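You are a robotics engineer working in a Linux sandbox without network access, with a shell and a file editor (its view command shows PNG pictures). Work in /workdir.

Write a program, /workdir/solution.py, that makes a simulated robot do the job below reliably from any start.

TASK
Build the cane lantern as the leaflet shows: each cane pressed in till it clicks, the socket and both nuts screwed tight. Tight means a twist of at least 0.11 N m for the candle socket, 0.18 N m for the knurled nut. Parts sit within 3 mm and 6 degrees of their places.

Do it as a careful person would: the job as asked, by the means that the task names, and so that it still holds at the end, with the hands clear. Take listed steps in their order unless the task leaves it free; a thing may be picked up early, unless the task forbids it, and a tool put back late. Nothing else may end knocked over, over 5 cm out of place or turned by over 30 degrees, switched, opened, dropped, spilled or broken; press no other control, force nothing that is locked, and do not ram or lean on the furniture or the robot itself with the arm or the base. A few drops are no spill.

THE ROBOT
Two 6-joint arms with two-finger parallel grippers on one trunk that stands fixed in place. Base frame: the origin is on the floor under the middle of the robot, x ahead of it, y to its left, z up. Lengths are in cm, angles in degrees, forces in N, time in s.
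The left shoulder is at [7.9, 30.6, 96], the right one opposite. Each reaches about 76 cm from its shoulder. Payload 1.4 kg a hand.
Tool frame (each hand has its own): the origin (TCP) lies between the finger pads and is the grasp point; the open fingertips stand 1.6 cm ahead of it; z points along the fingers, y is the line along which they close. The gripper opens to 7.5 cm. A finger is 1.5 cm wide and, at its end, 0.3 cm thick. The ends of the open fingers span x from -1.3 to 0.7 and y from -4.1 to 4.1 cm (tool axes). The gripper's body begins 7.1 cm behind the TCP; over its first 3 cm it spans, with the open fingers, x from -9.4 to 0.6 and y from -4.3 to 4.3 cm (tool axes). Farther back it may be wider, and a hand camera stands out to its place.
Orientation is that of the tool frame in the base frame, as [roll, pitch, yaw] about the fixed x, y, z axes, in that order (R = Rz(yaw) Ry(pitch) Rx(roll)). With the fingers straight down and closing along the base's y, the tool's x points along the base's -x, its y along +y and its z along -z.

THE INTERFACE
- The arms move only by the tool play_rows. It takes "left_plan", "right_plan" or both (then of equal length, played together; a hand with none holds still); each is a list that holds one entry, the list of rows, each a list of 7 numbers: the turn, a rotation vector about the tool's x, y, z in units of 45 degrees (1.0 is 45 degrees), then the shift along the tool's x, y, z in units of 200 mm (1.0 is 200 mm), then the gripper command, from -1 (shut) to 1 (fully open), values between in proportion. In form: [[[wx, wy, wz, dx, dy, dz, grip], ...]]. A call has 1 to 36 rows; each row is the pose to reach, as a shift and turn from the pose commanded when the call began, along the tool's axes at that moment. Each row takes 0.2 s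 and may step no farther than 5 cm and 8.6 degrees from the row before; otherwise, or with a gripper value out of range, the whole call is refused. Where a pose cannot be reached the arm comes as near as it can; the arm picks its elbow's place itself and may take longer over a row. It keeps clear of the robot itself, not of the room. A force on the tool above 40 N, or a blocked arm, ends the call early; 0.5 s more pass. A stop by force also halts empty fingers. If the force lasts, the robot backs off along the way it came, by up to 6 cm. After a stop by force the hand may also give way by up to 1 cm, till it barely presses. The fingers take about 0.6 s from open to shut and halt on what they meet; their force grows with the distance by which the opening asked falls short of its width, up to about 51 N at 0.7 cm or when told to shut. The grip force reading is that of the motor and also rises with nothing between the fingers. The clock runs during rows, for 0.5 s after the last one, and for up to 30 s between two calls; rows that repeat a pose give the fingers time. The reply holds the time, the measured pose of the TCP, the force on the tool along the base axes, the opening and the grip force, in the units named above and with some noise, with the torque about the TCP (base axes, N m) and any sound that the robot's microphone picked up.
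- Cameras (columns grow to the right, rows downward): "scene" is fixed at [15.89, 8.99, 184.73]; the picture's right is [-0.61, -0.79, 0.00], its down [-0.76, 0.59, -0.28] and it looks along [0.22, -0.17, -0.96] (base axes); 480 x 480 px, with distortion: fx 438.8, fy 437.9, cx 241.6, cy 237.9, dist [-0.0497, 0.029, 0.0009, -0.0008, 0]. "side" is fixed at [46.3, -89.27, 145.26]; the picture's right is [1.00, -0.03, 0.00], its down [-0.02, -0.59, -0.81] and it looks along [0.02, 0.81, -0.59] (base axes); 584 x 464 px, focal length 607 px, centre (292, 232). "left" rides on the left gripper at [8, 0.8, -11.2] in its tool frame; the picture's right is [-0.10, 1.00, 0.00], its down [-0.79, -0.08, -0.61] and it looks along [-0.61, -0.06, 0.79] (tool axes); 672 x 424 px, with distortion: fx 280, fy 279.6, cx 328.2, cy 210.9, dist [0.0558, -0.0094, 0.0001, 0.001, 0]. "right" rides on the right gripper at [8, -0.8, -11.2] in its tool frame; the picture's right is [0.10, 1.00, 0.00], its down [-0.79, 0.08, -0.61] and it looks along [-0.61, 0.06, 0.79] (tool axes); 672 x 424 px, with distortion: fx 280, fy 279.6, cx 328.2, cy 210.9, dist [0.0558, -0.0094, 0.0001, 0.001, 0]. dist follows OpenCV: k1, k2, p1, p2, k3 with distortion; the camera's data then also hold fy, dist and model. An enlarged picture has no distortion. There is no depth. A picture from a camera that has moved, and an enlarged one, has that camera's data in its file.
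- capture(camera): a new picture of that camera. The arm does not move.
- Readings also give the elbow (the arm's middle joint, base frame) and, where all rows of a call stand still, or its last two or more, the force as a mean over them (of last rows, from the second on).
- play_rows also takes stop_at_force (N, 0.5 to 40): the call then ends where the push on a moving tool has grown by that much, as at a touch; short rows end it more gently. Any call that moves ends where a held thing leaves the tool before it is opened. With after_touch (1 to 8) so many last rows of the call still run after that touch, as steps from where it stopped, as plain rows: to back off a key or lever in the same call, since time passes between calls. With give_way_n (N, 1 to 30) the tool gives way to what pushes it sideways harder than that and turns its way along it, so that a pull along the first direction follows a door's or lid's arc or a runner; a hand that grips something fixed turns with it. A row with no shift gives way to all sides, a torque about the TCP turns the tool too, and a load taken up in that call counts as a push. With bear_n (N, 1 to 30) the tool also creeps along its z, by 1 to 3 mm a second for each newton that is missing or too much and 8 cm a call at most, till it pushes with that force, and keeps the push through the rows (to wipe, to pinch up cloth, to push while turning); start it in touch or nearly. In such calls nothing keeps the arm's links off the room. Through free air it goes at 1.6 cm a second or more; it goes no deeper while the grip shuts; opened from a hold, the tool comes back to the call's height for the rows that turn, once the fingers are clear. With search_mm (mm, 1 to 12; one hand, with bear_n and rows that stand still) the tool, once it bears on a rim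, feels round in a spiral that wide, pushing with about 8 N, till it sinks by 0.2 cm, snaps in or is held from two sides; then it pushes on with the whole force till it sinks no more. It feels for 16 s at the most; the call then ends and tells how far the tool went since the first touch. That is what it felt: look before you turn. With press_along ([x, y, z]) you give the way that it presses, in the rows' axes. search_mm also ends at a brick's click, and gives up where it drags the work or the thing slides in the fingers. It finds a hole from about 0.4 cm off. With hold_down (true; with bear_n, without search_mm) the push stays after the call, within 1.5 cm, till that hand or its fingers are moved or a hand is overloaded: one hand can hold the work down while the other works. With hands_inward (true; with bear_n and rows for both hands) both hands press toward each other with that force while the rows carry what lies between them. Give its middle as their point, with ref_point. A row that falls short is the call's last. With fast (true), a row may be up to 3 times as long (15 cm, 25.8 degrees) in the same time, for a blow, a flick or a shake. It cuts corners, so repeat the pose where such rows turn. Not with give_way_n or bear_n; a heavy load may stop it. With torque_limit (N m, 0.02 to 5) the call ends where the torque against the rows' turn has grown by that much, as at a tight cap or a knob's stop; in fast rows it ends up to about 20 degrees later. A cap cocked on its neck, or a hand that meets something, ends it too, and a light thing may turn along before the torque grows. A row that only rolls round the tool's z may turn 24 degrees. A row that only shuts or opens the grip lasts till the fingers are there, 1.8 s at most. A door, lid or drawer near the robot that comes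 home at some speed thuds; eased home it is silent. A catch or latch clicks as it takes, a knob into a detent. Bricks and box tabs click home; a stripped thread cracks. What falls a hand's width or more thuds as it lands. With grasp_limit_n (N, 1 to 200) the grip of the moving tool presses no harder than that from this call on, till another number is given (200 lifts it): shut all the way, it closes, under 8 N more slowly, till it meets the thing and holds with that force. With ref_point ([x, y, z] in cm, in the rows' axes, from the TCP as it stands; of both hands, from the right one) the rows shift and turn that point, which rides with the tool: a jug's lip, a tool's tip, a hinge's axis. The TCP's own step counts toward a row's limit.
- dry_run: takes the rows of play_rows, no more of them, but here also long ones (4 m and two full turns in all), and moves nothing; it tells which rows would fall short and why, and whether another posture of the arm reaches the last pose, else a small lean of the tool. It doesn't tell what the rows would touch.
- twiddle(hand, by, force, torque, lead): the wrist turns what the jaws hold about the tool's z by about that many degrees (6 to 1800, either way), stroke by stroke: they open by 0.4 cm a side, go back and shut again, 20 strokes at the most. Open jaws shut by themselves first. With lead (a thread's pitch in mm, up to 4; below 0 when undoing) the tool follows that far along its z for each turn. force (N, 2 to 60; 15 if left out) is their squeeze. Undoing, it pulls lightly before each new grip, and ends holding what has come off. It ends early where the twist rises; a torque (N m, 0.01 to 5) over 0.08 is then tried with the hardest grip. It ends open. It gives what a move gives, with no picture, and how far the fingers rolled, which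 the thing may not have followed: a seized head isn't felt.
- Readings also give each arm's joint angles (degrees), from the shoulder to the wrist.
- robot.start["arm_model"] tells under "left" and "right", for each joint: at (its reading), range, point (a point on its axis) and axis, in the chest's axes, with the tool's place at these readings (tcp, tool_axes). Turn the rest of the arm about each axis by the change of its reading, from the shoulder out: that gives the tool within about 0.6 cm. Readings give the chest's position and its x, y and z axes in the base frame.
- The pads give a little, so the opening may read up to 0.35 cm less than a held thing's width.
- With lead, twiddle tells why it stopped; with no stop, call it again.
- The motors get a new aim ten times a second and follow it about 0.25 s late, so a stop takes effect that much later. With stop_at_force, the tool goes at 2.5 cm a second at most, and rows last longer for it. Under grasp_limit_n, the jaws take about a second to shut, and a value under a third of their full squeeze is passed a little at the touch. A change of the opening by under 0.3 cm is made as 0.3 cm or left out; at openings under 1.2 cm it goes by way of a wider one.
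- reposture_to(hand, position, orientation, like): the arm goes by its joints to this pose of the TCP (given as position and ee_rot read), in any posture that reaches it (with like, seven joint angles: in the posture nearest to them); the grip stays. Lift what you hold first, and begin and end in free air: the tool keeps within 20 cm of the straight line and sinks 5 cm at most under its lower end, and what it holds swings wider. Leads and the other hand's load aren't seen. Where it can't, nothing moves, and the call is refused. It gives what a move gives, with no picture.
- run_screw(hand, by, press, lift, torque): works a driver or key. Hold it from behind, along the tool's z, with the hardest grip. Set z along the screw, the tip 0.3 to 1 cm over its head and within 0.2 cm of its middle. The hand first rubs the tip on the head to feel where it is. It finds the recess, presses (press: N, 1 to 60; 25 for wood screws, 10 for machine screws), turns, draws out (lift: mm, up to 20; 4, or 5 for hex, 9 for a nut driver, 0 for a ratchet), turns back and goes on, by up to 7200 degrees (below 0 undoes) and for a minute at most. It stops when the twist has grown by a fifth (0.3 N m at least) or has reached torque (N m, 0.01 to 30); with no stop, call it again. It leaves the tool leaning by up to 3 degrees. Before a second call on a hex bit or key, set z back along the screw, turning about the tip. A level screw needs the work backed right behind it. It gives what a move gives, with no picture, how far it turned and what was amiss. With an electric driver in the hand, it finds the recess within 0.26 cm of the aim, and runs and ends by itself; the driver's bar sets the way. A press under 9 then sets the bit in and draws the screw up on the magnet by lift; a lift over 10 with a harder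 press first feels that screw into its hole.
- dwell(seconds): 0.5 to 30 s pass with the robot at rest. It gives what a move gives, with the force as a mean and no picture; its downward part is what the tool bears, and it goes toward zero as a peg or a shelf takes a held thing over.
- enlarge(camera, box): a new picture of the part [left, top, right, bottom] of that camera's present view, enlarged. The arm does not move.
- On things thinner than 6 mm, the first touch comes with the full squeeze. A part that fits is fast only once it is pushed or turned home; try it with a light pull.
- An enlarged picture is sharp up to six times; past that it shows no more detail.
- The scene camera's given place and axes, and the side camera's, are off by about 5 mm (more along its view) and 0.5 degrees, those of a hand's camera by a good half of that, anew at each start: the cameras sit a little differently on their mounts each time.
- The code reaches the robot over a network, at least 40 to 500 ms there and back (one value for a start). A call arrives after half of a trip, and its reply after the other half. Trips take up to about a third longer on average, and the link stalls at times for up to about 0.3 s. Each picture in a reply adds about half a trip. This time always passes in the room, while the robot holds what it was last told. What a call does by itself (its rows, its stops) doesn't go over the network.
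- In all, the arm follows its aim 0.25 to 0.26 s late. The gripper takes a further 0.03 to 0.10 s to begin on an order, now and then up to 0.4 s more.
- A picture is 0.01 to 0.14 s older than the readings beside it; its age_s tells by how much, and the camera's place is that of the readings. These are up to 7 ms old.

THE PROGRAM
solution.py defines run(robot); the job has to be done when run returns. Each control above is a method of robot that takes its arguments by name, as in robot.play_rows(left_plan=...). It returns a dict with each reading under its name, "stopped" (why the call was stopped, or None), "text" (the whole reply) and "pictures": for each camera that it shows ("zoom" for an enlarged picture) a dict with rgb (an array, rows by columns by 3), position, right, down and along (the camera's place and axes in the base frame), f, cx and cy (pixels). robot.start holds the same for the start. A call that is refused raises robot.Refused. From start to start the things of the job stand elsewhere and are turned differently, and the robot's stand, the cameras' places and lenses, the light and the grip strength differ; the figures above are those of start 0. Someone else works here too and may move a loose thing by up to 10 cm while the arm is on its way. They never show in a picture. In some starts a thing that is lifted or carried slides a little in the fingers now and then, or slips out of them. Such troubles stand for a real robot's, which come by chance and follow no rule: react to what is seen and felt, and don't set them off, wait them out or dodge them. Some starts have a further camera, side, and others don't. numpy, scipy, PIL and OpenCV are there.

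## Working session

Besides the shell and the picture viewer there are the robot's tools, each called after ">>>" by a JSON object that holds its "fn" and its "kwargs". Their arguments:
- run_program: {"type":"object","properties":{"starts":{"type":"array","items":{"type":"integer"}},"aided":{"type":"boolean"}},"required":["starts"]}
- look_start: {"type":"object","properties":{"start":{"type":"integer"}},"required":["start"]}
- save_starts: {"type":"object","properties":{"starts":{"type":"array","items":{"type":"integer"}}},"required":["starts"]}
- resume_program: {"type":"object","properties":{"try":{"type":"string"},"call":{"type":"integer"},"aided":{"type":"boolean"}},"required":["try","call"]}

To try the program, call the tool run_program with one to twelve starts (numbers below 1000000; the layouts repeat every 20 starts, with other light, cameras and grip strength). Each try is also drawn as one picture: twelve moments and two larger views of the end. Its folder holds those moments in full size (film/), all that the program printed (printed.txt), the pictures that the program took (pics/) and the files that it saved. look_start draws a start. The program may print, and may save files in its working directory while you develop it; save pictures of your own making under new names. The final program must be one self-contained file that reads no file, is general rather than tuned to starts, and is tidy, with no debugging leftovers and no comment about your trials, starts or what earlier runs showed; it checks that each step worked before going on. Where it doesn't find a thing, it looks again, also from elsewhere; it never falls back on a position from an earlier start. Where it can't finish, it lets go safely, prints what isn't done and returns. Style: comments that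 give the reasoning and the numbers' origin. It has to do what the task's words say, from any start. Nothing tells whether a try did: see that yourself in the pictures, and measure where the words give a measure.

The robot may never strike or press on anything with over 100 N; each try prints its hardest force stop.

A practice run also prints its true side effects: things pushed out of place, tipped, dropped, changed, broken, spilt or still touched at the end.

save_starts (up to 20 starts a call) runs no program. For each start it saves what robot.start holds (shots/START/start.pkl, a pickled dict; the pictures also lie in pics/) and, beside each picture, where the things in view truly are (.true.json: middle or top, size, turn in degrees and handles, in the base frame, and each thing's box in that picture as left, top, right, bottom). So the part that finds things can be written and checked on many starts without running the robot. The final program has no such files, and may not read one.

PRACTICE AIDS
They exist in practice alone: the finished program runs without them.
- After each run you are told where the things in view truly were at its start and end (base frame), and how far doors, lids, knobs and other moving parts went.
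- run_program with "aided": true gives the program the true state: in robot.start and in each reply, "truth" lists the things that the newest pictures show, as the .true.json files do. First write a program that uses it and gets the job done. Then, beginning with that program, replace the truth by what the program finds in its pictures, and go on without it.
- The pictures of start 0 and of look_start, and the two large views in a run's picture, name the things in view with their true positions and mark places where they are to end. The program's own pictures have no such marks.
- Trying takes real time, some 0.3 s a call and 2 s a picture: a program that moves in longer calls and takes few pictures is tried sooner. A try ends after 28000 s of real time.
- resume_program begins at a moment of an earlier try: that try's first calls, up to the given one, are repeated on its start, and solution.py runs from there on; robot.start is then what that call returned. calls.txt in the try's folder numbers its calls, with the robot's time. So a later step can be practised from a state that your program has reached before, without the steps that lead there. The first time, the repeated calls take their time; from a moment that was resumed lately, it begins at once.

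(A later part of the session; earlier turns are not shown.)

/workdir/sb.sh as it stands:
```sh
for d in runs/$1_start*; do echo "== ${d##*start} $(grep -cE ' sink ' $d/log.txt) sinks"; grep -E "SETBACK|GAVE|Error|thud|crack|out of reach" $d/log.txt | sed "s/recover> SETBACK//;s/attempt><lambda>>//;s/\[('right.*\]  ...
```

>>> {"fn": "run_program", "kwargs": {"starts": [121,122,123,125,129,130,132,134,135,136,137,138], "aided": true}}

```text
start 121: the program ran to its end; ended at 2767 s after 1595 calls; force stops 0; side effects: none; picture: runs/048_start121/film.png
truly, at the start (base frame, cm): lantern foot middle [51.3, -3.6, 79.0], turned -24.0 degrees; short candle middle [57.0, -22.1, 75.9], turned 54.0 degrees; lantern glass middle [67.4, -5.3, 77.8], turned 1.0 degrees; lantern ring middle [45.5, 20.4, 74.7], turned -178.0 degrees; candle socket middle [34.7, -16.7, 75.5], turned -163.0 degrees; lantern cane middle [39.5, 33.0, 78.7], turned -90.0 degrees; lantern cane middle [43.3, 33.0, 78.7], turned -90.0 degrees; lantern cane middle [47.1, 33.0, 78.7], turned -90.0 degrees; lantern cane middle [50.9, 33.0, 78.7], turned -90.0 degrees; lantern cane middle [54.7, 33.0, 78.7], turned -90.0 degrees; lantern cane middle [58.5, 33.0, 78.7], turned -90.0 degrees; lantern cane middle [39.5, -29.0, 78.7], turned -90.0 degrees; lantern cane middle [43.3, -29.0, 78.7], turned -90.0 degrees; lantern cane middle [47.1, -29.0, 78.7], turned -90.0 degrees; lantern cane middle [50.9, -29.0, 78.7], turned -90.0 degrees; lantern cane middle [54.7, -29.0, 78.7], turned -90.0 degrees
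truly, at the end (base frame, cm): lantern foot middle [39.6, -1.0, 79.0], turned 41.0 degrees; short candle middle [39.6, -1.0, 79.2], turned 87.0 degrees; lantern glass middle [39.7, -1.0, 79.6], turned 42.0 degrees; lantern ring middle [39.6, -1.0, 82.3], turned 169.0 degrees; candle socket middle [39.6, -1.0, 77.3], turned -52.0 degrees; lantern cane middle [42.0, 4.7, 78.7], turned -169.0 degrees; lantern cane middle [33.6, -2.6, 78.7], turned 154.0 degrees; lantern cane middle [39.3, 5.2, 78.7], turned 171.0 degrees; lantern cane middle [33.5, 0.1, 78.7], turned 157.0 degrees; lantern cane middle [36.6, 4.5, 78.7], turned 67.0 degrees; lantern cane middle [34.6, 2.7, 78.7], turned 146.0 degrees; lantern cane middle [45.6, 0.6, 78.7], turned 176.0 degrees; lantern cane middle [45.7, -2.1, 78.7], turned 170.0 degrees; lantern cane middle [44.6, -4.6, 78.7], turned -102.0 degrees; lantern cane middle [42.5, -6.5, 78.7], turned -106.0 degrees; lantern cane middle [39.8, -7.2, 78.7], turned -117.0 degrees
Setback at cane 2: a move was cut short.
Setback at cane 2: a cane did not click.
Setback at starting nut 1: the nut 1 is not where it was.
ALL DONE

start 122: the program ran to its end; ended at 2536 s after 1438 calls; force stops 0; side effects: none; picture: runs/048_start122/film.png
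truly, at the start (base frame, cm): lantern foot middle [53.2, 1.5, 79.0], turned 5.0 degrees; short candle middle [47.2, -39.2, 75.9], turned -145.0 degrees; lantern glass middle [77.6, -25.2, 77.8], turned 21.0 degrees; lantern ring middle [38.2, 21.6, 74.7], turned -14.0 degrees; candle socket middle [50.3, -12.6, 75.5], turned -38.0 degrees; lantern cane middle [39.5, 33.0, 78.7], turned -90.0 degrees; lantern cane middle [43.3, 33.0, 78.7], turned -90.0 degrees; lantern cane middle [47.1, 33.0, 78.7], turned -90.0 degrees; lantern cane middle [50.9, 33.0, 78.7], turned -90.0 degrees; lantern cane middle [54.7, 33.0, 78.7], turned -90.0 degrees; lantern cane middle [58.5, 33.0, 78.7], turned -90.0 degrees; lantern cane middle [39.5, -29.0, 78.7], turned -90.0 degrees; lantern cane middle [43.3, -29.0, 78.7], turned -90.0 degrees; lantern cane middle [47.1, -29.0, 78.7], turned -90.0 degrees; lantern cane middle [50.9, -29.0, 78.7], turned -90.0 degrees; lantern cane middle [54.7, -29.0, 78.7], turned -90.0 degrees
truly, at the end (base frame, cm): lantern foot middle [38.6, -10.2, 79.0], turned 41.0 degrees; short candle middle [38.6, -10.2, 79.2], turned -102.0 degrees; lantern glass middle [38.6, -10.2, 79.6], turned 93.0 degrees; lantern ring middle [38.6, -10.3, 82.3], turned -10.0 degrees; candle socket middle [38.6, -10.2, 77.3], turned -21.0 degrees; lantern cane middle [32.6, -11.9, 78.7], turned 126.0 degrees; lantern cane middle [41.0, -4.5, 78.7], turned 177.0 degrees; lantern cane middle [32.5, -9.1, 78.7], turned 104.0 degrees; lantern cane middle [38.3, -4.1, 78.7], turned -70.0 degrees; lantern cane middle [33.6, -6.6, 78.7], turned -128.0 degrees; lantern cane middle [35.6, -4.8, 78.7], turned -159.0 degrees; lantern cane middle [44.6, -8.6, 78.7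], turned 177.0 degrees; lantern cane middle [44.7, -11.4, 78.7], turned 162.0 degrees; lantern cane middle [43.6, -13.9, 78.7], turned 131.0 degrees; lantern cane middle [41.5, -15.7, 78.7], turned -104.0 degrees; lantern cane middle [38.9, -16.4, 78.7], turned -124.0 degrees
Setback at the candle: the candle is not where it was.
ALL DONE

start 123: the program ran to its end; ended at 2989 s after 1750 calls; force stops 0; side effects: none; picture: runs/048_start123/film.png
truly, at the start (base frame, cm): lantern foot middle [50.3, -11.6, 79.0], turned -107.0 degrees; short candle middle [28.7, -7.9, 75.9], turned 103.0 degrees; lantern glass middle [48.3, -30.0, 77.8], turned 99.0 degrees; lantern ring middle [44.7, 10.2, 74.7], turned -81.0 degrees; candle socket middle [30.9, -22.6, 75.5], turned -147.0 degrees; lantern cane middle [34.5, 23.0, 78.7], turned -90.0 degrees; lantern cane middle [38.3, 23.0, 78.7], turned -90.0 degrees; lantern cane middle [42.1, 23.0, 78.7], turned -90.0 degrees; lantern cane middle [45.9, 23.0, 78.7], turned -90.0 degrees; lantern cane middle [49.7, 23.0, 78.7], turned -90.0 degrees; lantern cane middle [53.5, 23.0, 78.7], turned -90.0 degrees; lantern cane middle [34.5, -39.0, 78.7], turned -90.0 degrees; lantern cane middle [38.3, -39.0, 78.7], turned -90.0 degrees; lantern cane middle [42.1, -39.0, 78.7], turned -90.0 degrees; lantern cane middle [45.9, -39.0, 78.7], turned -90.0 degrees; lantern cane middle [49.7, -39.0, 78.7], turned -90.0 degrees
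truly, at the end (base frame, cm): lantern foot middle [36.5, 7.4, 79.0], turned 3.0 degrees; short candle middle [36.4, 7.4, 79.2], turned 100.0 degrees; lantern glass middle [36.4, 7.4, 79.6], turned 149.0 degrees; lantern ring middle [36.5, 7.3, 82.3], turned -100.0 degrees; candle socket middle [36.5, 7.4, 77.3], turned -57.0 degrees; lantern cane middle [41.9, 10.4, 78.7], turned 35.0 degrees; lantern cane middle [40.0, 12.4, 78.7], turned -65.0 degrees; lantern cane middle [37.5, 13.5, 78.7], turned -65.0 degrees; lantern cane middle [34.7, 13.3, 78.7], turned -41.0 degrees; lantern cane middle [30.7, 9.7, 78.7], turned 18.0 degrees; lantern cane middle [32.3, 12.0, 78.7], turned -120.0 degrees; lantern cane middle [42.2, 5.0, 78.7], turned -81.0 degrees; lantern cane middle [40.6, 2.7, 78.7], turned 11.0 degrees; lantern cane middle [38.2, 1.4, 78.7], turned 24.0 degrees; lantern cane middle [35.4, 1.2, 78.7], turned -13.0 degrees; lantern cane middle [31.0, 4.3, 78.7], turned -61.0 degrees
Setback at standing the foot ready: the ring is not where it was.
Setback at cane 6: a move was cut short.
Setback at cane 6: a cane did not click.
Setback at cane 6: a cane did not click.
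ALL DONE

start 125: the program ran to its end; ended at 2631 s after 1411 calls; force stops 0; side effects: none; picture: runs/048_start125/film.png
truly, at the start (base frame, cm): lantern foot middle [52.9, 0.9, 79.0], turned -93.0 degrees; short candle middle [58.4, -22.6, 75.9], turned 48.0 degrees; lantern glass middle [48.3, -12.7, 77.8], turned -12.0 degrees; lantern ring middle [42.7, 20.9, 74.7], turned -84.0 degrees; candle socket middle [37.7, 5.9, 75.5], turned -76.0 degrees; lantern cane middle [39.5, 33.0, 78.7], turned -90.0 degrees; lantern cane middle [43.3, 33.0, 78.7], turned -90.0 degrees; lantern cane middle [47.1, 33.0, 78.7], turned -90.0 degrees; lantern cane middle [50.9, 33.0, 78.7], turned -90.0 degrees; lantern cane middle [54.7, 33.0, 78.7], turned -90.0 degrees; lantern cane middle [58.5, 33.0, 78.7], turned -90.0 degrees; lantern cane middle [39.5, -29.0, 78.7], turned -90.0 degrees; lantern cane middle [43.3, -29.0, 78.7], turned -90.0 degrees; lantern cane middle [47.1, -29.0, 78.7], turned -90.0 degrees; lantern cane middle [50.9, -29.0, 78.7], turned -90.0 degrees; lantern cane middle [54.7, -29.0, 78.7], turned -90.0 degrees
truly, at the end (base frame, cm): lantern foot middle [40.3, -7.8, 79.0], turned -158.0 degrees; short candle middle [40.3, -7.8, 79.2], turned 71.0 degrees; lantern glass middle [40.4, -7.9, 79.6], turned -4.0 degrees; lantern ring middle [40.3, -7.9, 82.3], turned -132.0 degrees; candle socket middle [40.3, -7.8, 77.3], turned -87.0 degrees; lantern cane middle [44.5, -3.2, 78.7], turned 172.0 degrees; lantern cane middle [42.1, -1.9, 78.7], turned 165.0 degrees; lantern cane middle [34.1, -7.5, 78.7], turned 150.0 degrees; lantern cane middle [39.3, -1.7, 78.7], turned 61.0 degrees; lantern cane middle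 [34.9, -4.8, 78.7], turned 30.0 degrees; lantern cane middle [36.7, -2.8, 78.7], turned -142.0 degrees; lantern cane middle [46.5, -8.2, 78.7], turned 156.0 degrees; lantern cane middle [45.7, -10.9, 78.7], turned -157.0 degrees; lantern cane middle [43.9, -12.9, 78.7], turned -120.0 degrees; lantern cane middle [41.3, -14.0, 78.7], turned -127.0 degrees; lantern cane middle [38.6, -13.8, 78.7], turned -136.0 degrees
Setback at the candle: the candle is not where it was.
ALL DONE

start 129: the program ran to its end; ended at 2331 s after 1309 calls; force stops 0; side effects: none; picture: runs/048_start129/film.png
truly, at the start (base frame, cm): lantern foot middle [49.0, -5.1, 79.0], turned -78.0 degrees; short candle middle [41.1, -25.1, 75.9], turned -176.0 degrees; lantern glass middle [64.1, 2.7, 77.8], turned -30.0 degrees; lantern ring middle [43.0, 15.0, 74.7], turned -90.0 degrees; candle socket middle [54.3, -20.6, 75.5], turned -34.0 degrees; lantern cane middle [39.5, 28.0, 78.7], turned -90.0 degrees; lantern cane middle [43.3, 28.0, 78.7], turned -90.0 degrees; lantern cane middle [47.1, 28.0, 78.7], turned -90.0 degrees; lantern cane middle [50.9, 28.0, 78.7], turned -90.0 degrees; lantern cane middle [54.7, 28.0, 78.7], turned -90.0 degrees; lantern cane middle [58.5, 28.0, 78.7], turned -90.0 degrees; lantern cane middle [39.5, -34.0, 78.7], turned -90.0 degrees; lantern cane middle [43.3, -34.0, 78.7], turned -90.0 degrees; lantern cane middle [47.1, -34.0, 78.7], turned -90.0 degrees; lantern cane middle [50.9, -34.0, 78.7], turned -90.0 degrees; lantern cane middle [54.7, -34.0, 78.7], turned -90.0 degrees
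truly, at the end (base frame, cm): lantern foot middle [38.6, -8.6, 79.0], turned -136.0 degrees; short candle middle [38.6, -8.6, 79.2], turned -141.0 degrees; lantern glass middle [38.7, -8.5, 79.6], turned -34.0 degrees; lantern ring middle [38.6, -8.5, 82.3], turned 172.0 degrees; candle socket middle [38.6, -8.6, 77.3], turned 23.0 degrees; lantern cane middle [32.7, -10.5, 78.7], turned -144.0 degrees; lantern cane middle [40.8, -2.8, 78.7], turned -90.0 degrees; lantern cane middle [32.5, -7.7, 78.7], turned -111.0 degrees; lantern cane middle [38.1, -2.4, 78.7], turned -69.0 degrees; lantern cane middle [33.5, -5.1, 78.7], turned 6.0 degrees; lantern cane middle [35.5, -3.2, 78.7], turned -143.0 degrees; lantern cane middle [44.5, -6.7, 78.7], turned -50.0 degrees; lantern cane middle [44.8, -9.4, 78.7], turned -28.0 degrees; lantern cane middle [43.8, -12.0, 78.7], turned 33.0 degrees; lantern cane middle [41.8, -13.9, 78.7], turned -17.0 degrees; lantern cane middle [39.2, -14.8, 78.7], turned 3.0 degrees
ALL DONE

start 130: the program ran to its end; ended at 1071 s after 508 calls; force stops 0; side effects: none; picture: runs/048_start130/film.png
truly, at the start (base frame, cm): lantern foot middle [52.7, -12.8, 79.0], turned -30.0 degrees; short candle middle [67.4, -29.5, 75.9], turned 67.0 degrees; lantern glass middle [61.9, 3.6, 77.8], turned -151.0 degrees; lantern ring middle [42.6, 10.0, 74.7], turned 96.0 degrees; candle socket middle [31.8, -17.9, 75.5], turned 70.0 degrees; lantern cane middle [34.5, 23.0, 78.7], turned -90.0 degrees; lantern cane middle [38.3, 23.0, 78.7], turned -90.0 degrees; lantern cane middle [42.1, 23.0, 78.7], turned -90.0 degrees; lantern cane middle [45.9, 23.0, 78.7], turned -90.0 degrees; lantern cane middle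 [49.7, 23.0, 78.7], turned -90.0 degrees; lantern cane middle [53.5, 23.0, 78.7], turned -90.0 degrees; lantern cane middle [34.5, -39.0, 78.7], turned -90.0 degrees; lantern cane middle [38.3, -39.0, 78.7], turned -90.0 degrees; lantern cane middle [42.1, -39.0, 78.7], turned -90.0 degrees; lantern cane middle [45.9, -39.0, 78.7], turned -90.0 degrees; lantern cane middle [49.7, -39.0, 78.7], turned -90.0 degrees
truly, at the end (base frame, cm): lantern foot middle [34.8, 7.2, 79.0], turned -1.0 degrees; short candle middle [34.8, 7.2, 79.2], turned 123.0 degrees; lantern glass middle [69.0, -25.2, 76.7], turned -29.0 degrees; lantern ring middle [67.7, 27.3, 74.7], turned 96.0 degrees; candle socket middle [34.8, 7.2, 77.3], turned 144.0 degrees; lantern cane middle [34.5, 23.0, 78.7], turned -90.0 degrees; lantern cane middle [38.3, 23.0, 78.7], turned -90.0 degrees; lantern cane middle [42.1, 23.0, 78.7], turned -90.0 degrees; lantern cane middle [45.9, 23.0, 78.7], turned -90.0 degrees; lantern cane middle [49.7, 23.0, 78.7], turned -90.0 degrees; lantern cane middle [53.5, 23.0, 78.7], turned -90.0 degrees; lantern cane middle [34.5, -39.0, 78.7], turned -90.0 degrees; lantern cane middle [38.3, -39.0, 78.7], turned -90.0 degrees; lantern cane middle [42.1, -39.0, 78.7], turned -90.0 degrees; lantern cane middle [45.9, -39.0, 78.7], turned -90.0 degrees; lantern cane middle [49.7, -39.0, 78.7], turned -90.0 degrees
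Setback at the glass: a move was cut short.
Setback at the glass: the fallen-glass cannot be picked up.
Setback at the glass: the fallen-glass cannot be picked up.
Setback at the glass: the fallen-glass cannot be picked up.
Setback at the glass: the fallen-glass cannot be picked up.
Setback at the glass: the fallen-glass cannot be picked up.
Setback at the glass: the fallen-glass cannot be picked up.
GAVE UP 5 the glass the fallen-glass cannot be picked up

start 132: the program ran to its end; ended at 2174 s after 1266 calls; force stops 0; side effects: none; picture: runs/048_start132/film.png
truly, at the start (base frame, cm): lantern foot middle [53.4, -2.8, 79.0], turned -178.0 degrees; short candle middle [49.9, -25.8, 75.9], turned 125.0 degrees; lantern glass middle [38.1, -20.3, 77.8], turned -146.0 degrees; lantern ring middle [46.1, 16.3, 74.7], turned -84.0 degrees; candle socket middle [50.1, -18.9, 75.5], turned 53.0 degrees; lantern cane middle [34.5, 28.0, 78.7], turned -90.0 degrees; lantern cane middle [38.3, 28.0, 78.7], turned -90.0 degrees; lantern cane middle [42.1, 28.0, 78.7], turned -90.0 degrees; lantern cane middle [45.9, 28.0, 78.7], turned -90.0 degrees; lantern cane middle [49.7, 28.0, 78.7], turned -90.0 degrees; lantern cane middle [53.5, 28.0, 78.7], turned -90.0 degrees; lantern cane middle [34.5, -34.0, 78.7], turned -90.0 degrees; lantern cane middle [38.3, -34.0, 78.7], turned -90.0 degrees; lantern cane middle [42.1, -34.0, 78.7], turned -90.0 degrees; lantern cane middle [45.9, -34.0, 78.7], turned -90.0 degrees; lantern cane middle [49.7, -34.0, 78.7], turned -90.0 degrees
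truly, at the end (base frame, cm): lantern foot middle [36.6, -6.9, 79.0], turned 175.0 degrees; short candle middle [36.6, -6.9, 79.2], turned 173.0 degrees; lantern glass middle [36.7, -6.9, 79.6], turned -136.0 degrees; lantern ring middle [36.6, -7.0, 82.3], turned -82.0 degrees; candle socket middle [36.6, -6.9, 77.3], turned 148.0 degrees; lantern cane middle [42.4, -4.7, 78.7], turned 26.0 degrees; lantern cane middle [40.8, -2.4, 78.7], turned -178.0 degrees; lantern cane middle [38.4, -1.0, 78.7], turned 149.0 degrees; lantern cane middle [35.7, -0.8, 78.7], turned -70.0 degrees; lantern cane middle [31.2, -3.8, 78.7], turned 11.0 degrees; lantern cane middle [33.1, -1.8, 78.7], turned -146.0 degrees; lantern cane middle [41.9, -10.1, 78.7], turned -90.0 degrees; lantern cane middle [40.0, -12.1, 78.7], turned -2.0 degrees; lantern cane middle [37.4, -13.1, 78.7], turned 16.0 degrees; lantern cane middle [34.7, -12.8, 78.7], turned -30.0 degrees; lantern cane middle [30.8, -9.2, 78.7], turned -68.0 degrees
Setback at cane 1: the right rack has shifted, so its grasp is planned anew.
ALL DONE

start 134: the program ran to its end; ended at 2458 s after 1431 calls; force stops 0; side effects: none; picture: runs/048_start134/film.png
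truly, at the start (base frame, cm): lantern foot middle [53.4, -9.3, 79.0], turned 103.0 degrees; short candle middle [48.6, -26.8, 75.9], turned -82.0 degrees; lantern glass middle [73.1, -5.5, 77.8], turned -49.0 degrees; lantern ring middle [50.5, 10.2, 74.7], turned -85.0 degrees; candle socket middle [45.8, -49.7, 75.5], turned 99.0 degrees; lantern cane middle [44.5, 23.0, 78.7], turned -90.0 degrees; lantern cane middle [48.3, 23.0, 78.7], turned -90.0 degrees; lantern cane middle [52.1, 23.0, 78.7], turned -90.0 degrees; lantern cane middle [55.9, 23.0, 78.7], turned -90.0 degrees; lantern cane middle [59.7, 23.0, 78.7], turned -90.0 degrees; lantern cane middle [63.5, 23.0, 78.7], turned -90.0 degrees; lantern cane middle [44.5, -39.0, 78.7], turned -90.0 degrees; lantern cane middle [48.3, -39.0, 78.7], turned -90.0 degrees; lantern cane middle [52.1, -39.0, 78.7], turned -90.0 degrees; lantern cane middle [55.9, -39.0, 78.7], turned -90.0 degrees; lantern cane middle [59.7, -39.0, 78.7], turned -90.0 degrees
truly, at the end (base frame, cm): lantern foot middle [43.6, -10.4, 79.0], turned 43.0 degrees; short candle middle [43.6, -10.4, 79.2], turned -45.0 degrees; lantern glass middle [43.7, -10.5, 79.6], turned 5.0 degrees; lantern ring middle [43.6, -10.5, 82.3], turned -137.0 degrees; candle socket middle [43.6, -10.4, 77.3], turned 110.0 degrees; lantern cane middle [37.7, -12.3, 78.7], turned -107.0 degrees; lantern cane middle [45.8, -4.7, 78.7], turned -89.0 degrees; lantern cane middle [37.5, -9.5, 78.7], turned -92.0 degrees; lantern cane middle [43.1, -4.3, 78.7], turned -75.0 degrees; lantern cane middle [38.5, -7.0, 78.7], turned -144.0 degrees; lantern cane middle [40.5, -5.1, 78.7], turned -131.0 degrees; lantern cane middle [49.5, -8.6, 78.7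], turned -101.0 degrees; lantern cane middle [49.7, -11.3, 78.7], turned -30.0 degrees; lantern cane middle [48.7, -13.9, 78.7], turned 33.0 degrees; lantern cane middle [46.7, -15.8, 78.7], turned -17.0 degrees; lantern cane middle [44.1, -16.6, 78.7], turned -40.0 degrees
Setback at starting nut 2: a move was cut short.
ALL DONE

start 135: the program ran to its end; ended at 2147 s after 1246 calls; force stops 0; side effects: none; picture: runs/048_start135/film.png
truly, at the start (base frame, cm): lantern foot middle [45.6, 2.1, 79.0], turned -86.0 degrees; short candle middle [57.8, -1.1, 75.9], turned -176.0 degrees; lantern glass middle [63.0, -8.2, 77.8], turned 113.0 degrees; lantern ring middle [44.0, 20.0, 74.7], turned -90.0 degrees; candle socket middle [54.0, -18.3, 75.5], turned 49.0 degrees; lantern cane middle [39.5, 33.0, 78.7], turned -90.0 degrees; lantern cane middle [43.3, 33.0, 78.7], turned -90.0 degrees; lantern cane middle [47.1, 33.0, 78.7], turned -90.0 degrees; lantern cane middle [50.9, 33.0, 78.7], turned -90.0 degrees; lantern cane middle [54.7, 33.0, 78.7], turned -90.0 degrees; lantern cane middle [58.5, 33.0, 78.7], turned -90.0 degrees; lantern cane middle [39.5, -29.0, 78.7], turned -90.0 degrees; lantern cane middle [43.3, -29.0, 78.7], turned -90.0 degrees; lantern cane middle [47.1, -29.0, 78.7], turned -90.0 degrees; lantern cane middle [50.9, -29.0, 78.7], turned -90.0 degrees; lantern cane middle [54.7, -29.0, 78.7], turned -90.0 degrees
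truly, at the end (base frame, cm): lantern foot middle [40.2, -6.1, 79.0], turned -1.0 degrees; short candle middle [40.2, -6.1, 79.2], turned 176.0 degrees; lantern glass middle [40.2, -6.0, 79.6], turned 128.0 degrees; lantern ring middle [40.2, -6.0, 82.3], turned -156.0 degrees; candle socket middle [40.2, -6.1, 77.3], turned 146.0 degrees; lantern cane middle [45.8, -3.5, 78.7], turned -96.0 degrees; lantern cane middle [44.2, -1.3, 78.7], turned -174.0 degrees; lantern cane middle [41.7, 0.0, 78.7], turned 158.0 degrees; lantern cane middle [39.0, 0.0, 78.7], turned -167.0 degrees; lantern cane middle [34.7, -3.3, 78.7], turned 29.0 degrees; lantern cane middle [36.4, -1.1, 78.7], turned 122.0 degrees; lantern cane middle [45.7, -8.9, 78.7], turned 134.0 degrees; lantern cane middle [44.0, -11.0, 78.7], turned -97.0 degrees; lantern cane middle [41.5, -12.1, 78.7], turned -121.0 degrees; lantern cane middle [38.7, -12.1, 78.7], turned -118.0 degrees; lantern cane middle [36.2, -10.8, 78.7], turned -25.0 degrees
ALL DONE

start 136: the program ran to its end; ended at 2793 s after 1440 calls; force stops 0; side effects: none; picture: runs/048_start136/film.png
truly, at the start (base frame, cm): lantern foot middle [55.5, -14.1, 79.0], turned -94.0 degrees; short candle middle [52.8, -48.5, 75.9], turned -66.0 degrees; lantern glass middle [56.2, -30.2, 77.8], turned -46.0 degrees; lantern ring middle [49.0, 9.4, 74.7], turned -63.0 degrees; candle socket middle [40.2, -24.5, 75.5], turned -158.0 degrees; lantern cane middle [44.5, 23.0, 78.7], turned -90.0 degrees; lantern cane middle [48.3, 23.0, 78.7], turned -90.0 degrees; lantern cane middle [52.1, 23.0, 78.7], turned -90.0 degrees; lantern cane middle [55.9, 23.0, 78.7], turned -90.0 degrees; lantern cane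 middle [59.7, 23.0, 78.7], turned -90.0 degrees; lantern cane middle [63.5, 23.0, 78.7], turned -90.0 degrees; lantern cane middle [44.5, -39.0, 78.7], turned -90.0 degrees; lantern cane middle [48.3, -39.0, 78.7], turned -90.0 degrees; lantern cane middle [52.1, -39.0, 78.7], turned -90.0 degrees; lantern cane middle [55.9, -39.0, 78.7], turned -90.0 degrees; lantern cane middle [59.7, -39.0, 78.7], turned -90.0 degrees
truly, at the end (base frame, cm): lantern foot middle [43.1, -9.4, 79.0], turned -137.0 degrees; short candle middle [43.0, -9.4, 79.2], turned -16.0 degrees; lantern glass middle [43.1, -9.4, 79.6], turned -18.0 degrees; lantern ring middle [43.0, -9.4, 82.3], turned -60.0 degrees; candle socket middle [43.1, -9.4, 77.3], turned 177.0 degrees; lantern cane middle [37.2, -11.3, 78.7], turned -114.0 degrees; lantern cane middle [45.3, -3.6, 78.7], turned -90.0 degrees; lantern cane middle [36.9, -8.5, 78.7], turned -135.0 degrees; lantern cane middle [42.6, -3.2, 78.7], turned -69.0 degrees; lantern cane middle [37.9, -6.0, 78.7], turned -116.0 degrees; lantern cane middle [39.9, -4.1, 78.7], turned -131.0 degrees; lantern cane middle [49.0, -7.6, 78.7], turned -94.0 degrees; lantern cane middle [49.2, -10.3, 78.7], turned -16.0 degrees; lantern cane middle [48.2, -12.9, 78.7], turned 35.0 degrees; lantern cane middle [46.2, -14.8, 78.7], turned -2.0 degrees; lantern cane middle [43.6, -15.6, 78.7], turned -77.0 degrees
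Setback at starting nut 2: the nut 2 has shifted, so its grasp is planned anew.
ALL DONE

start 137: the program ran to its end; ended at 2535 s after 1363 calls; force stops 0; side effects: none; picture: runs/048_start137/film.png
truly, at the start (base frame, cm): lantern foot middle [47.9, 1.2, 79.0], turned -99.0 degrees; short candle middle [71.7, 7.4, 75.9], turned -56.0 degrees; lantern glass middle [51.4, -17.5, 77.8], turned 70.0 degrees; lantern ring middle [42.4, 20.7, 74.7], turned -84.0 degrees; candle socket middle [37.6, -14.4, 75.5], turned -128.0 degrees; lantern cane middle [39.5, 33.0, 78.7], turned -90.0 degrees; lantern cane middle [43.3, 33.0, 78.7], turned -90.0 degrees; lantern cane middle [47.1, 33.0, 78.7], turned -90.0 degrees; lantern cane middle [50.9, 33.0, 78.7], turned -90.0 degrees; lantern cane middle [54.7, 33.0, 78.7], turned -90.0 degrees; lantern cane middle [58.5, 33.0, 78.7], turned -90.0 degrees; lantern cane middle [39.5, -29.0, 78.7], turned -90.0 degrees; lantern cane middle [43.3, -29.0, 78.7], turned -90.0 degrees; lantern cane middle [47.1, -29.0, 78.7], turned -90.0 degrees; lantern cane middle [50.9, -29.0, 78.7], turned -90.0 degrees; lantern cane middle [54.7, -29.0, 78.7], turned -90.0 degrees
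truly, at the end (base frame, cm): lantern foot middle [42.4, 3.8, 79.0], turned -91.0 degrees; short candle middle [42.4, 3.8, 79.2], turned -117.0 degrees; lantern glass middle [42.4, 3.8, 79.6], turned 101.0 degrees; lantern ring middle [42.4, 3.8, 82.3], turned -168.0 degrees; candle socket middle [42.4, 3.8, 77.3], turned -51.0 degrees; lantern cane middle [47.2, -0.1, 78.7], turned -158.0 degrees; lantern cane middle [48.5, 2.4, 78.7], turned -173.0 degrees; lantern cane middle [45.1, -1.8, 78.7], turned -133.0 degrees; lantern cane middle [48.5, 5.1, 78.7], turned -77.0 degrees; lantern cane middle [47.3, 7.6, 78.7], turned 151.0 degrees; lantern cane middle [45.2, 9.4, 78.7], turned -121.0 degrees; lantern cane middle [39.8, 9.4, 78.7], turned -108.0 degrees; lantern cane middle [37.6, 7.7, 78.7], turned -108.0 degrees; lantern cane middle [36.4, 5.2, 78.7], turned -105.0 degrees; lantern cane middle [36.4, 2.5, 78.7], turned -75.0 degrees; lantern cane middle [39.7, -1.8, 78.7], turned -61.0 degrees
ALL DONE

start 138: the program ran to its end; ended at 2700 s after 1503 calls; force stops 0; side effects: none; picture: runs/048_start138/film.png
truly, at the start (base frame, cm): lantern foot middle [48.0, 4.0, 79.0], turned -83.0 degrees; short candle middle [58.9, -33.6, 75.9], turned 89.0 degrees; lantern glass middle [68.3, 1.9, 77.8], turned 155.0 degrees; lantern ring middle [47.0, 23.7, 74.7], turned -96.0 degrees; candle socket middle [51.3, -14.7, 75.5], turned -141.0 degrees; lantern cane middle [44.5, 38.0, 78.7], turned -90.0 degrees; lantern cane middle [48.3, 38.0, 78.7], turned -90.0 degrees; lantern cane middle [52.1, 38.0, 78.7], turned -90.0 degrees; lantern cane middle [55.9, 38.0, 78.7], turned -90.0 degrees; lantern cane middle [59.7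, 38.0, 78.7], turned -90.0 degrees; lantern cane middle [63.5, 38.0, 78.7], turned -90.0 degrees; lantern cane middle [44.5, -24.0, 78.7], turned -90.0 degrees; lantern cane middle [48.3, -24.0, 78.7], turned -90.0 degrees; lantern cane middle [52.1, -24.0, 78.7], turned -90.0 degrees; lantern cane middle [55.9, -24.0, 78.7], turned -90.0 degrees; lantern cane middle [59.7, -24.0, 78.7], turned -90.0 degrees
truly, at the end (base frame, cm): lantern foot middle [44.9, 2.7, 79.0], turned -89.0 degrees; short candle middle [44.9, 2.6, 79.2], turned 136.0 degrees; lantern glass middle [44.8, 2.7, 79.6], turned 155.0 degrees; lantern ring middle [44.9, 2.7, 82.3], turned -167.0 degrees; candle socket middle [44.9, 2.7, 77.3], turned -87.0 degrees; lantern cane middle [49.8, -1.1, 78.7], turned -170.0 degrees; lantern cane middle [50.9, 1.4, 78.7], turned -171.0 degrees; lantern cane middle [47.6, -2.9, 78.7], turned 176.0 degrees; lantern cane middle [50.9, 4.1, 78.7], turned 150.0 degrees; lantern cane middle [49.6, 6.6, 78.7], turned -147.0 degrees; lantern cane middle [47.5, 8.3, 78.7], turned -124.0 degrees; lantern cane middle [42.1, 8.2, 78.7], turned -106.0 degrees; lantern cane middle [40.0, 6.5, 78.7], turned -89.0 degrees; lantern cane middle [38.8, 4.0, 78.7], turned -104.0 degrees; lantern cane middle [38.8, 1.2, 78.7], turned -65.0 degrees; lantern cane middle [42.3, -2.9, 78.7], turned -149.0 degrees
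ALL DONE
```

```bash
cd /workdir && bash sb.sh 048 8; grep -n "STEP 5" runs/048_start130/log.txt
```

```text
== 121 24 sinks
[393 694s]  Setback('a move was cut short') attempt>fit_cane>lower_into>travel>_move>move>run_rows>
[537 964s]  Setback('a cane did not click') attempt>fit_cane>
[1045 1758s]  Lost('the nut 1 is not where it was') attempt>fit_nut>fit>fetch>shift>take>approach>spot>best_fit>
== 122 26 sinks
[311 596s]  Lost('the candle is not where it was') attempt>fit>fetch>take>approach>spot>best_fit>
== 123 33 sinks
[77 169s]  Lost('the ring is not where it was') attempt>place_foot><genexpr>>shift>take>approach>spot>best_fit>
[655 1096s]  Setback('a move was cut short') attempt>fit_cane>lower_into>travel>_move>move>run_rows>
[790 1316s]  Setback('a cane did not click') attempt>fit_cane>
[925 1553s]  Setback('a cane did not click') attempt>fit_cane>
== 125 21 sinks
[322 649s]  Lost('the candle is not where it was') attempt>fit>fetch>take>close_on>
== 129 20 sinks
== 130 4 sinks
[395 795s]  Setback('a move was cut short') attempt>fit>lower_into>line_up>come_over>travel>_move>move>run_rows>
[417 826s]  Setback('the fallen-glass cannot be picked up') attempt>recover>stand_up>
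[435 872s]  Setback('the fallen-glass cannot be picked up') attempt>recover>stand_up>
[453 916s]  Setback('the fallen-glass cannot be picked up') attempt>recover>stand_up>
[471 960s]  Setback('the fallen-glass cannot be picked up') attempt>recover>stand_up>
[489 1003s]  Setback('the fallen-glass cannot be picked up') attempt>recover>stand_up>
[507 1048s] GAVE UP 5 the glass the fallen-glass cannot be picked up
== 132 19 sinks
[308 558s]  Setback('the right rack has shifted, so its grasp is planned anew') attempt>fit_cane>draw>approach>
== 134 22 sinks
[1153 1928s]  Setback('a move was cut short') attempt>fit_nut>fit>fetch>shift>take>lift>_move>move>run_rows>
== 135 19 sinks
== 136 35 sinks
[1149 2220s]  Setback('the nut 2 has shifted, so its grasp is planned anew') attempt>fit_nut>fit>fetch>shift>take>approach>
== 137 24 sinks
== 138 34 sinks
363:[350 687s] === STEP 5 the glass
```

View /workdir/runs/048_start130/film.png

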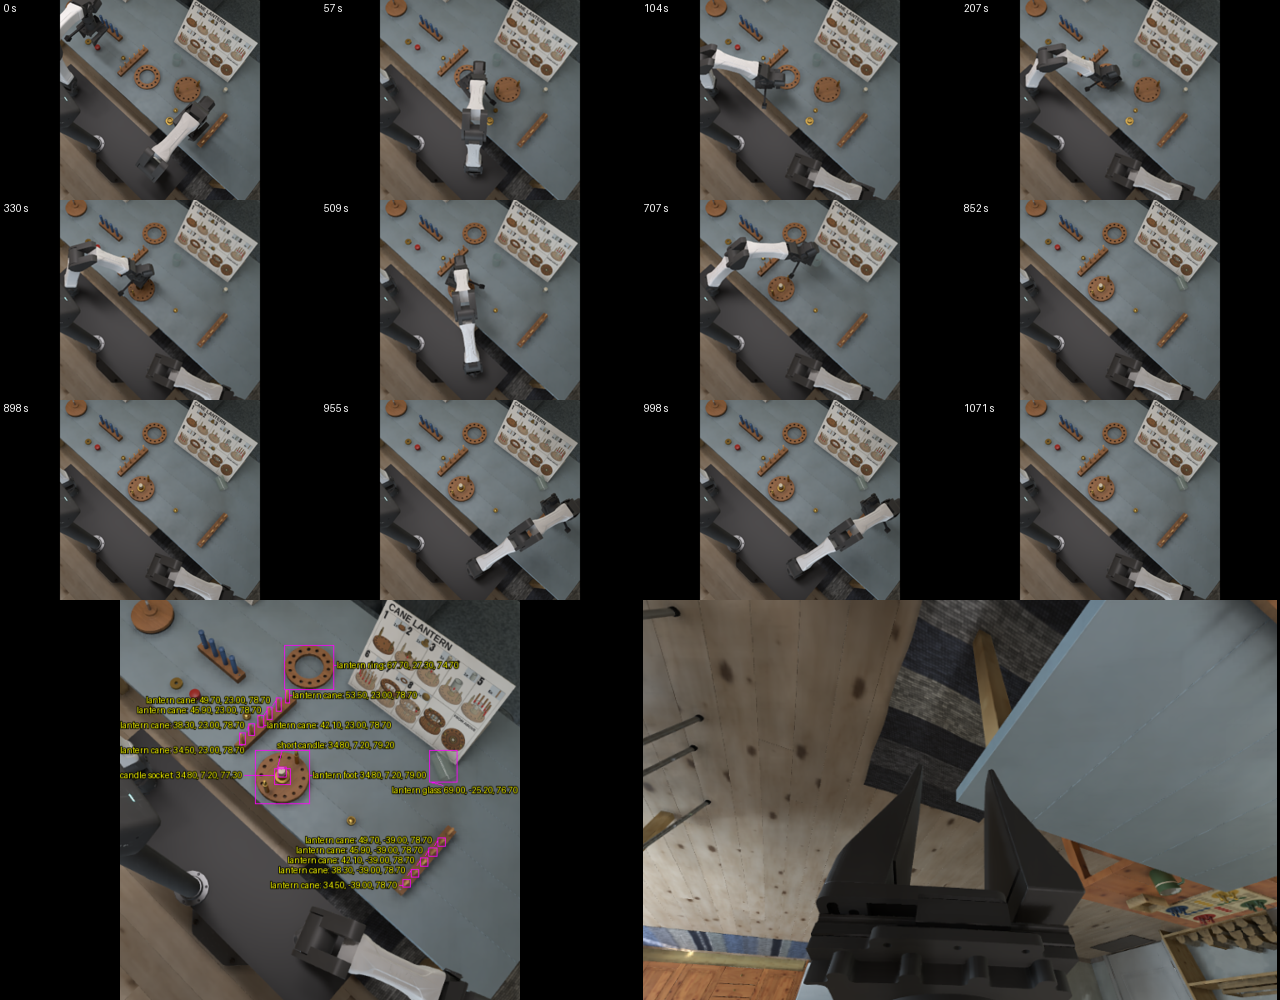

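```bash
cd /workdir && sed -n '363,470p' runs/048_start130/log.txt | grep -v " steer " | cut -c1-260
```

```text
[350 687s] === STEP 5 the glass
[353 701s]    fit f0353_95.jpg r2.8 sup 0.94 n 159 step [-0.13  0.53 -0.33  0.13  0.05 -0.02]
[353 701s]   spot glass [62.27  4.04 73.67] yaw -0.0 tilt 0.1 TRUE [61.9, 3.6] z[74.0, 81.6] yaw -151.0 tilt 0
[355 707s]    fit f0355_96.jpg r2.8 sup 0.94 n 159 step [ 0.14  0.19 -0.3   0.11  0.05  0.02]
[355 707s]   spot glass [62.41  4.24 73.7 ] yaw 0.0 tilt 0.1 TRUE [61.9, 3.6] z[74.0, 81.6] yaw -151.0 tilt 0
[355 707s] approach> left glass [61.84  4.47 81.03] heading -22 lean 38
[358 715s]    fit f0358_97.jpg r2.8 sup 0.95 n 121 step [-0.12 -0.27 -0.48  0.01  0.04 -0.  ]
[358 715s]   spot glass [62.29  3.97 73.52] yaw 0.0 tilt 0.0 TRUE [61.9, 3.6] z[74.0, 81.6] yaw -151.0 tilt 0
[364 724s]   grip (0, 15) width 5.53
[366 728s]    carry glass top 3.3 to [30.47 -7.08]
[369 734s]    fit f0369_98.jpg r2.8 sup 0.84 n 108 step [-0.01  0.03 -0.15  0.11  0.41 -0.18]
[369 734s]    fit f0369_99.jpg r2.8 sup 0.84 n 107 step [-0.01  0.03 -0.16  0.15  0.44 -0.25]
[369 734s]   look_in_hand glass sup 0.84 [30.61 -7.76 76.25] yaw -74.3 tilt 0.2 pinch [0.27 0.02 1.31] mid 0.01 TRUE [30.2, -7.6] z[75.9, 83.7] yaw 135.0 tilt 1
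[375 741s]   grip (7.5,) width 7.49
[379 758s]    fit f0379_100.jpg r2.8 sup 0.65 n 159 step [-0.45  0.14  0.07  0.18  0.05  0.  ]
[379 758s]    fit f0379_101.jpg r2.8 sup 0.66 n 159 step [-0.45  0.14  0.08  0.18  0.05  0.  ]
[379 758s]    fit f0379_102.jpg r2.8 sup 0.56 n 159 step [-0.03 -0.11  0.19  0.08 -0.04 -0.  ]
[379 758s]   spot glass [30.54 -7.37 74.08] yaw -75.0 tilt 0.2 TRUE [30.1, -7.7] z[74.0, 81.6] yaw 134.0 tilt 0
[379 758s] approach> left glass [30.54 -7.37 81.  ] heading -60 lean 0
[383 776s]    fit f0383_103.jpg r2.8 sup 0.74 n 159 step [ 0.41  0.03  0.05 -0.26 -0.15 -0.  ]
[383 776s]    fit f0383_104.jpg r2.8 sup 0.83 n 159 step [ 0.4   0.03  0.32 -0.24 -0.04  0.  ]
[383 776s]   spot glass [30.67 -7.75 74.33] yaw -75.0 tilt 0.2 TRUE [30.1, -7.7] z[74.0, 81.6] yaw 134.0 tilt 0
[389 785s]   grip (0, 15) width 5.49
[390 787s] lower_into> left glass [35.21  7.47 82.8 ] heading -31 lean 0
[390 787s]   stand_off shift [ -3.   -15.    -5.09] low 3.0
[390 787s]    carry glass top 3.0 to [32.13 -7.5 ]
[392 790s]    fit f0392_105.jpg r2.8 sup 0.93 n 108 step [ 0.04 -0.05 -0.07  0.08 -0.42  0.01]
[392 790s]    fit f0392_106.jpg r2.8 sup 0.70 n 109 step [-0.53  0.06  0.45  0.8   4.42 -0.07]
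[392 790s]   look_in_hand glass sup 0.93 [32.07 -7.73 77.27] yaw -46.2 tilt 0.6 pinch [-0.05 -0.05  1.15] mid -0.02 TRUE [31.4, -7.8] z[76.9, 84.5] yaw 162.0 tilt 1
[393 790s]    fit f0393_107.jpg r7.8 sup 0.99 n 239 step [-0.19  0.14  0.2   0.04 -0.01  0.2 ]
[393 790s]   spot foot [35.4   7.33 74.21] yaw 179.2 tilt 0.0 TRUE [34.8, 7.2] z[74.0, 84.0] yaw -1.0 tilt 0
[393 790s]    carry glass top 9.8 to [35.39  7.39]
[394 794s]    play_rows {'stopped': 'stopped in row 8 (left hand): the held thing left the tool; the commanded pose is now the measured one', 'stopped in row 8 (left hand)': 'the held thing left the tool; the commanded pose is now the measured one'}
[395 795s] recover> SETBACK Setback('a move was cut short') [('right', None, 3.74, None), ('left', 'glass', 1.05, None)] attempt>fit>lower_into>line_up>come_over>travel>_move>move>run_rows>
[396 796s]   grip (0,) width 0.0
[397 798s]   grip (7.5,) width 7.49
[399 800s]   after glass TRUE [69.0, -25.2] z[72.9, 80.6] yaw -29.0 tilt 90 TRUE [34.8, 7.2] z[74.0, 84.0] yaw -1.0 tilt 0
[409 806s]   scene_views
[410 806s]   TRUTH foot [34.8, 7.2] z74.0 y-1.0 t0; candle [34.8, 7.2] z77.2 y123.0 t0; glass [69.0, -25.2] z72.9 y-29.0 t90; ring [67.7, 27.3] z74.0 y96.0 t0; socket [34.8, 7.2] z75.8 y144.0 t0
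[410 806s]   found {'glass': (68.9, -24.5)}
[412 815s]    fit f0412_108.jpg r2.8 sup 0.37 n 159 step [-2.    1.41 -0.13 -0.01 -0.01  0.  ]
[412 815s]    fit f0412_109.jpg r2.8 sup 0.45 n 159 step [ 0.02 -0.28  0.56 -0.   -0.01  0.  ]
[412 815s]    fit f0412_110.jpg r2.8 sup 0.28 n 159 step [ 0.19 -0.08 -0.13 -0.03 -0.   -0.  ]
[414 821s]    fit f0414_111.jpg r2.8 sup 0.38 n 159 step [-0.32 -2.1   0.04  0.01 -0.02  0.01]
[414 821s]    fit f0414_112.jpg r2.8 sup 0.38 n 159 step [ 0.06  0.17  0.58  0.04  0.04 -0.  ]
[414 821s]    fit f0414_113.jpg r2.8 sup 0.43 n 159 step [-0.28 -0.4   0.19 -0.04 -0.09  0.  ]
[415 821s]   TRUTH foot [34.8, 7.2] z74.0 y-1.0 t0; candle [34.8, 7.2] z77.2 y123.0 t0; glass [69.0, -25.2] z72.9 y-29.0 t90; ring [67.7, 27.3] z74.0 y96.0 t0; socket [34.8, 7.2] z75.8 y144.0 t0
[415 821s]   found {'fallen-glass': (68.2, -25.3)}
[417 826s]    fit f0417_114.jpg r5.2 sup 0.85 n 149 step [  0.63  -1.14  -0.6   -0.    -0.05 -13.3 ]
[417 826s]   spot fallen-glass [ 69.42 -25.03  73.41] yaw 61.7 tilt 0.0 TRUE [69.0, -25.2] z[72.9, 80.6] yaw -29.0 tilt 90
[417 826s]   seek glass -> fallen-glass
[417 826s] stand_up> glass
[417 826s] lay_out> fallen-glass
[417 826s] recover> SETBACK Setback('the fallen-glass cannot be picked up') [('right', None, 3.74, None), ('left', None, 7.49, None)] attempt>recover>stand_up>
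[427 852s]   scene_views
[428 852s]   TRUTH foot [34.8, 7.2] z74.0 y-1.0 t0; candle [34.8, 7.2] z77.2 y123.0 t0; glass [69.0, -25.2] z72.9 y-29.0 t90; ring [67.7, 27.3] z74.0 y96.0 t0; socket [34.8, 7.2] z75.8 y144.0 t0
[428 852s]   found {'glass': (69.1, -24.5)}
[430 861s]    fit f0430_115.jpg r2.8 sup 0.43 n 159 step [ 0.33 -1.99  0.25  0.02  0.    0.  ]
[430 861s]    fit f0430_116.jpg r2.8 sup 0.32 n 158 step [-0.09 -0.25  0.26  0.01  0.01 -0.  ]
[430 861s]    fit f0430_117.jpg r2.8 sup 0.35 n 158 step [ 0.01 -0.17 -0.11  0.11 -0.04 -0.  ]
[432 867s]    fit f0432_118.jpg r2.8 sup 0.43 n 153 step [-0.66 -2.28  0.14 -0.   -0.01  0.  ]
[432 867s]    fit f0432_119.jpg r2.8 sup 0.42 n 154 step [ 0.56  0.49  0.24 -0.07 -0.08  0.  ]
[432 867s]    fit f0432_120.jpg r2.8 sup 0.39 n 154 step [-0.08 -0.15  0.12  0.01 -0.01  0.  ]
[433 867s]   TRUTH foot [34.8, 7.2] z74.0 y-1.0 t0; candle [34.8, 7.2] z77.2 y123.0 t0; glass [69.0, -25.2] z72.9 y-29.0 t90; ring [67.7, 27.3] z74.0 y96.0 t0; socket [34.8, 7.2] z75.8 y144.0 t0
[433 867s]   found {'fallen-glass': (68.2, -25.3)}
[435 872s]    fit f0435_121.jpg r5.2 sup 0.89 n 148 step [ 0.85 -1.07 -0.58  0.   -0.03 -5.82]
[435 872s]   spot fallen-glass [ 69.47 -24.98  73.42] yaw 61.7 tilt 0.0 TRUE [69.0, -25.2] z[72.9, 80.6] yaw -29.0 tilt 90
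[435 872s]   seek glass -> fallen-glass
[435 872s] stand_up> glass
[435 872s] lay_out> fallen-glass
[435 872s] recover> SETBACK Setback('the fallen-glass cannot be picked up') [('right', None, 3.74, None), ('left', None, 7.49, None)] attempt>recover>stand_up>
[445 896s]   scene_views
[446 896s]   TRUTH foot [34.8, 7.2] z74.0 y-1.0 t0; candle [34.8, 7.2] z77.2 y123.0 t0; glass [69.0, -25.2] z72.9 y-29.0 t90; ring [67.7, 27.3] z74.0 y96.0 t0; socket [34.8, 7.2] z75.8 y144.0 t0
[446 896s]   found {'glass': (69.1, -24.5)}
[448 905s]    fit f0448_122.jpg r2.8 sup 0.43 n 159 step [ 0.19 -1.88  0.47 -0.02  0.01 -0.  ]
[448 905s]    fit f0448_123.jpg r2.8 sup 0.46 n 159 step [ 0.27 -0.4   0.02 -0.04  0.02 -0.  ]
[448 905s]    fit f0448_124.jpg r2.8 sup 0.34 n 158 step [ 0.05 -0.08  0.12  0.05 -0.02 -0.  ]
[450 911s]    fit f0450_125.jpg r2.8 sup 0.38 n 154 step [-0.61 -2.18  0.06  0.05  0.01  0.  ]
[450 911s]    fit f0450_126.jpg r2.8 sup 0.37 n 154 step [ 0.51 -0.05  0.33 -0.04 -0.08  0.01]
[450 911s]    fit f0450_127.jpg r2.8 sup 0.35 n 154 step [ 0.22  0.39 -0.19 -0.06 -0.05 -0.  ]
[451 911s]   TRUTH foot [34.8, 7.2] z74.0 y-1.0 t0; candle [34.8, 7.2] z77.2 y123.0 t0; glass [69.0, -25.2] z72.9 y-29.0 t90; ring [67.7, 27.3] z74.0 y96.0 t0; socket [34.8, 7.2] z75.8 y144.0 t0
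[451 911s]   found {'fallen-glass': (68.2, -25.1)}
[453 916s]    fit f0453_128.jpg r5.2 sup 0.84 n 149 step [  0.4   -1.27  -0.58  -0.    -0.04 -13.31]
[453 916s]   spot fallen-glass [ 69.49 -25.05  73.42] yaw 61.7 tilt 0.0 TRUE [69.0, -25.2] z[72.9, 80.6] yaw -29.0 tilt 90
[453 916s]   seek glass -> fallen-glass
[453 916s] stand_up> glass
[453 916s] lay_out> fallen-glass
[453 916s] recover> SETBACK Setback('the fallen-glass cannot be picked up') [('right', None, 3.74, None), ('left', None, 7.49, None)] attempt>recover>stand_up>
[463 940s]   scene_views
[464 940s]   TRUTH foot [34.8, 7.2] z74.0 y-1.0 t0; candle [34.8, 7.2] z77.2 y123.0 t0; glass [69.0, -25.2] z72.9 y-29.0 t90; ring [67.7, 27.3] z74.0 y96.0 t0; socket [34.8, 7.2] z75.8 y144.0 t0
[464 940s]   found {'glass': (68.9, -24.5)}
[466 949s]    fit f0466_129.jpg r2.8 sup 0.45 n 159 step [ 0.38 -1.76  0.56 -0.    0.02 -0.02]
[466 949s]    fit f0466_130.jpg r2.8 sup 0.43 n 159 step [ 0.61 -0.33  0.    0.02  0.   -0.  ]
[466 949s]    fit f0466_131.jpg r2.8 sup 0.48 n 159 step [ 0.1  -0.02 -0.19  0.05 -0.02  0.  ]
[468 955s]    fit f0468_132.jpg r2.8 sup 0.37 n 159 step [-0.25 -2.16  0.04  0.04  0.    0.  ]
```

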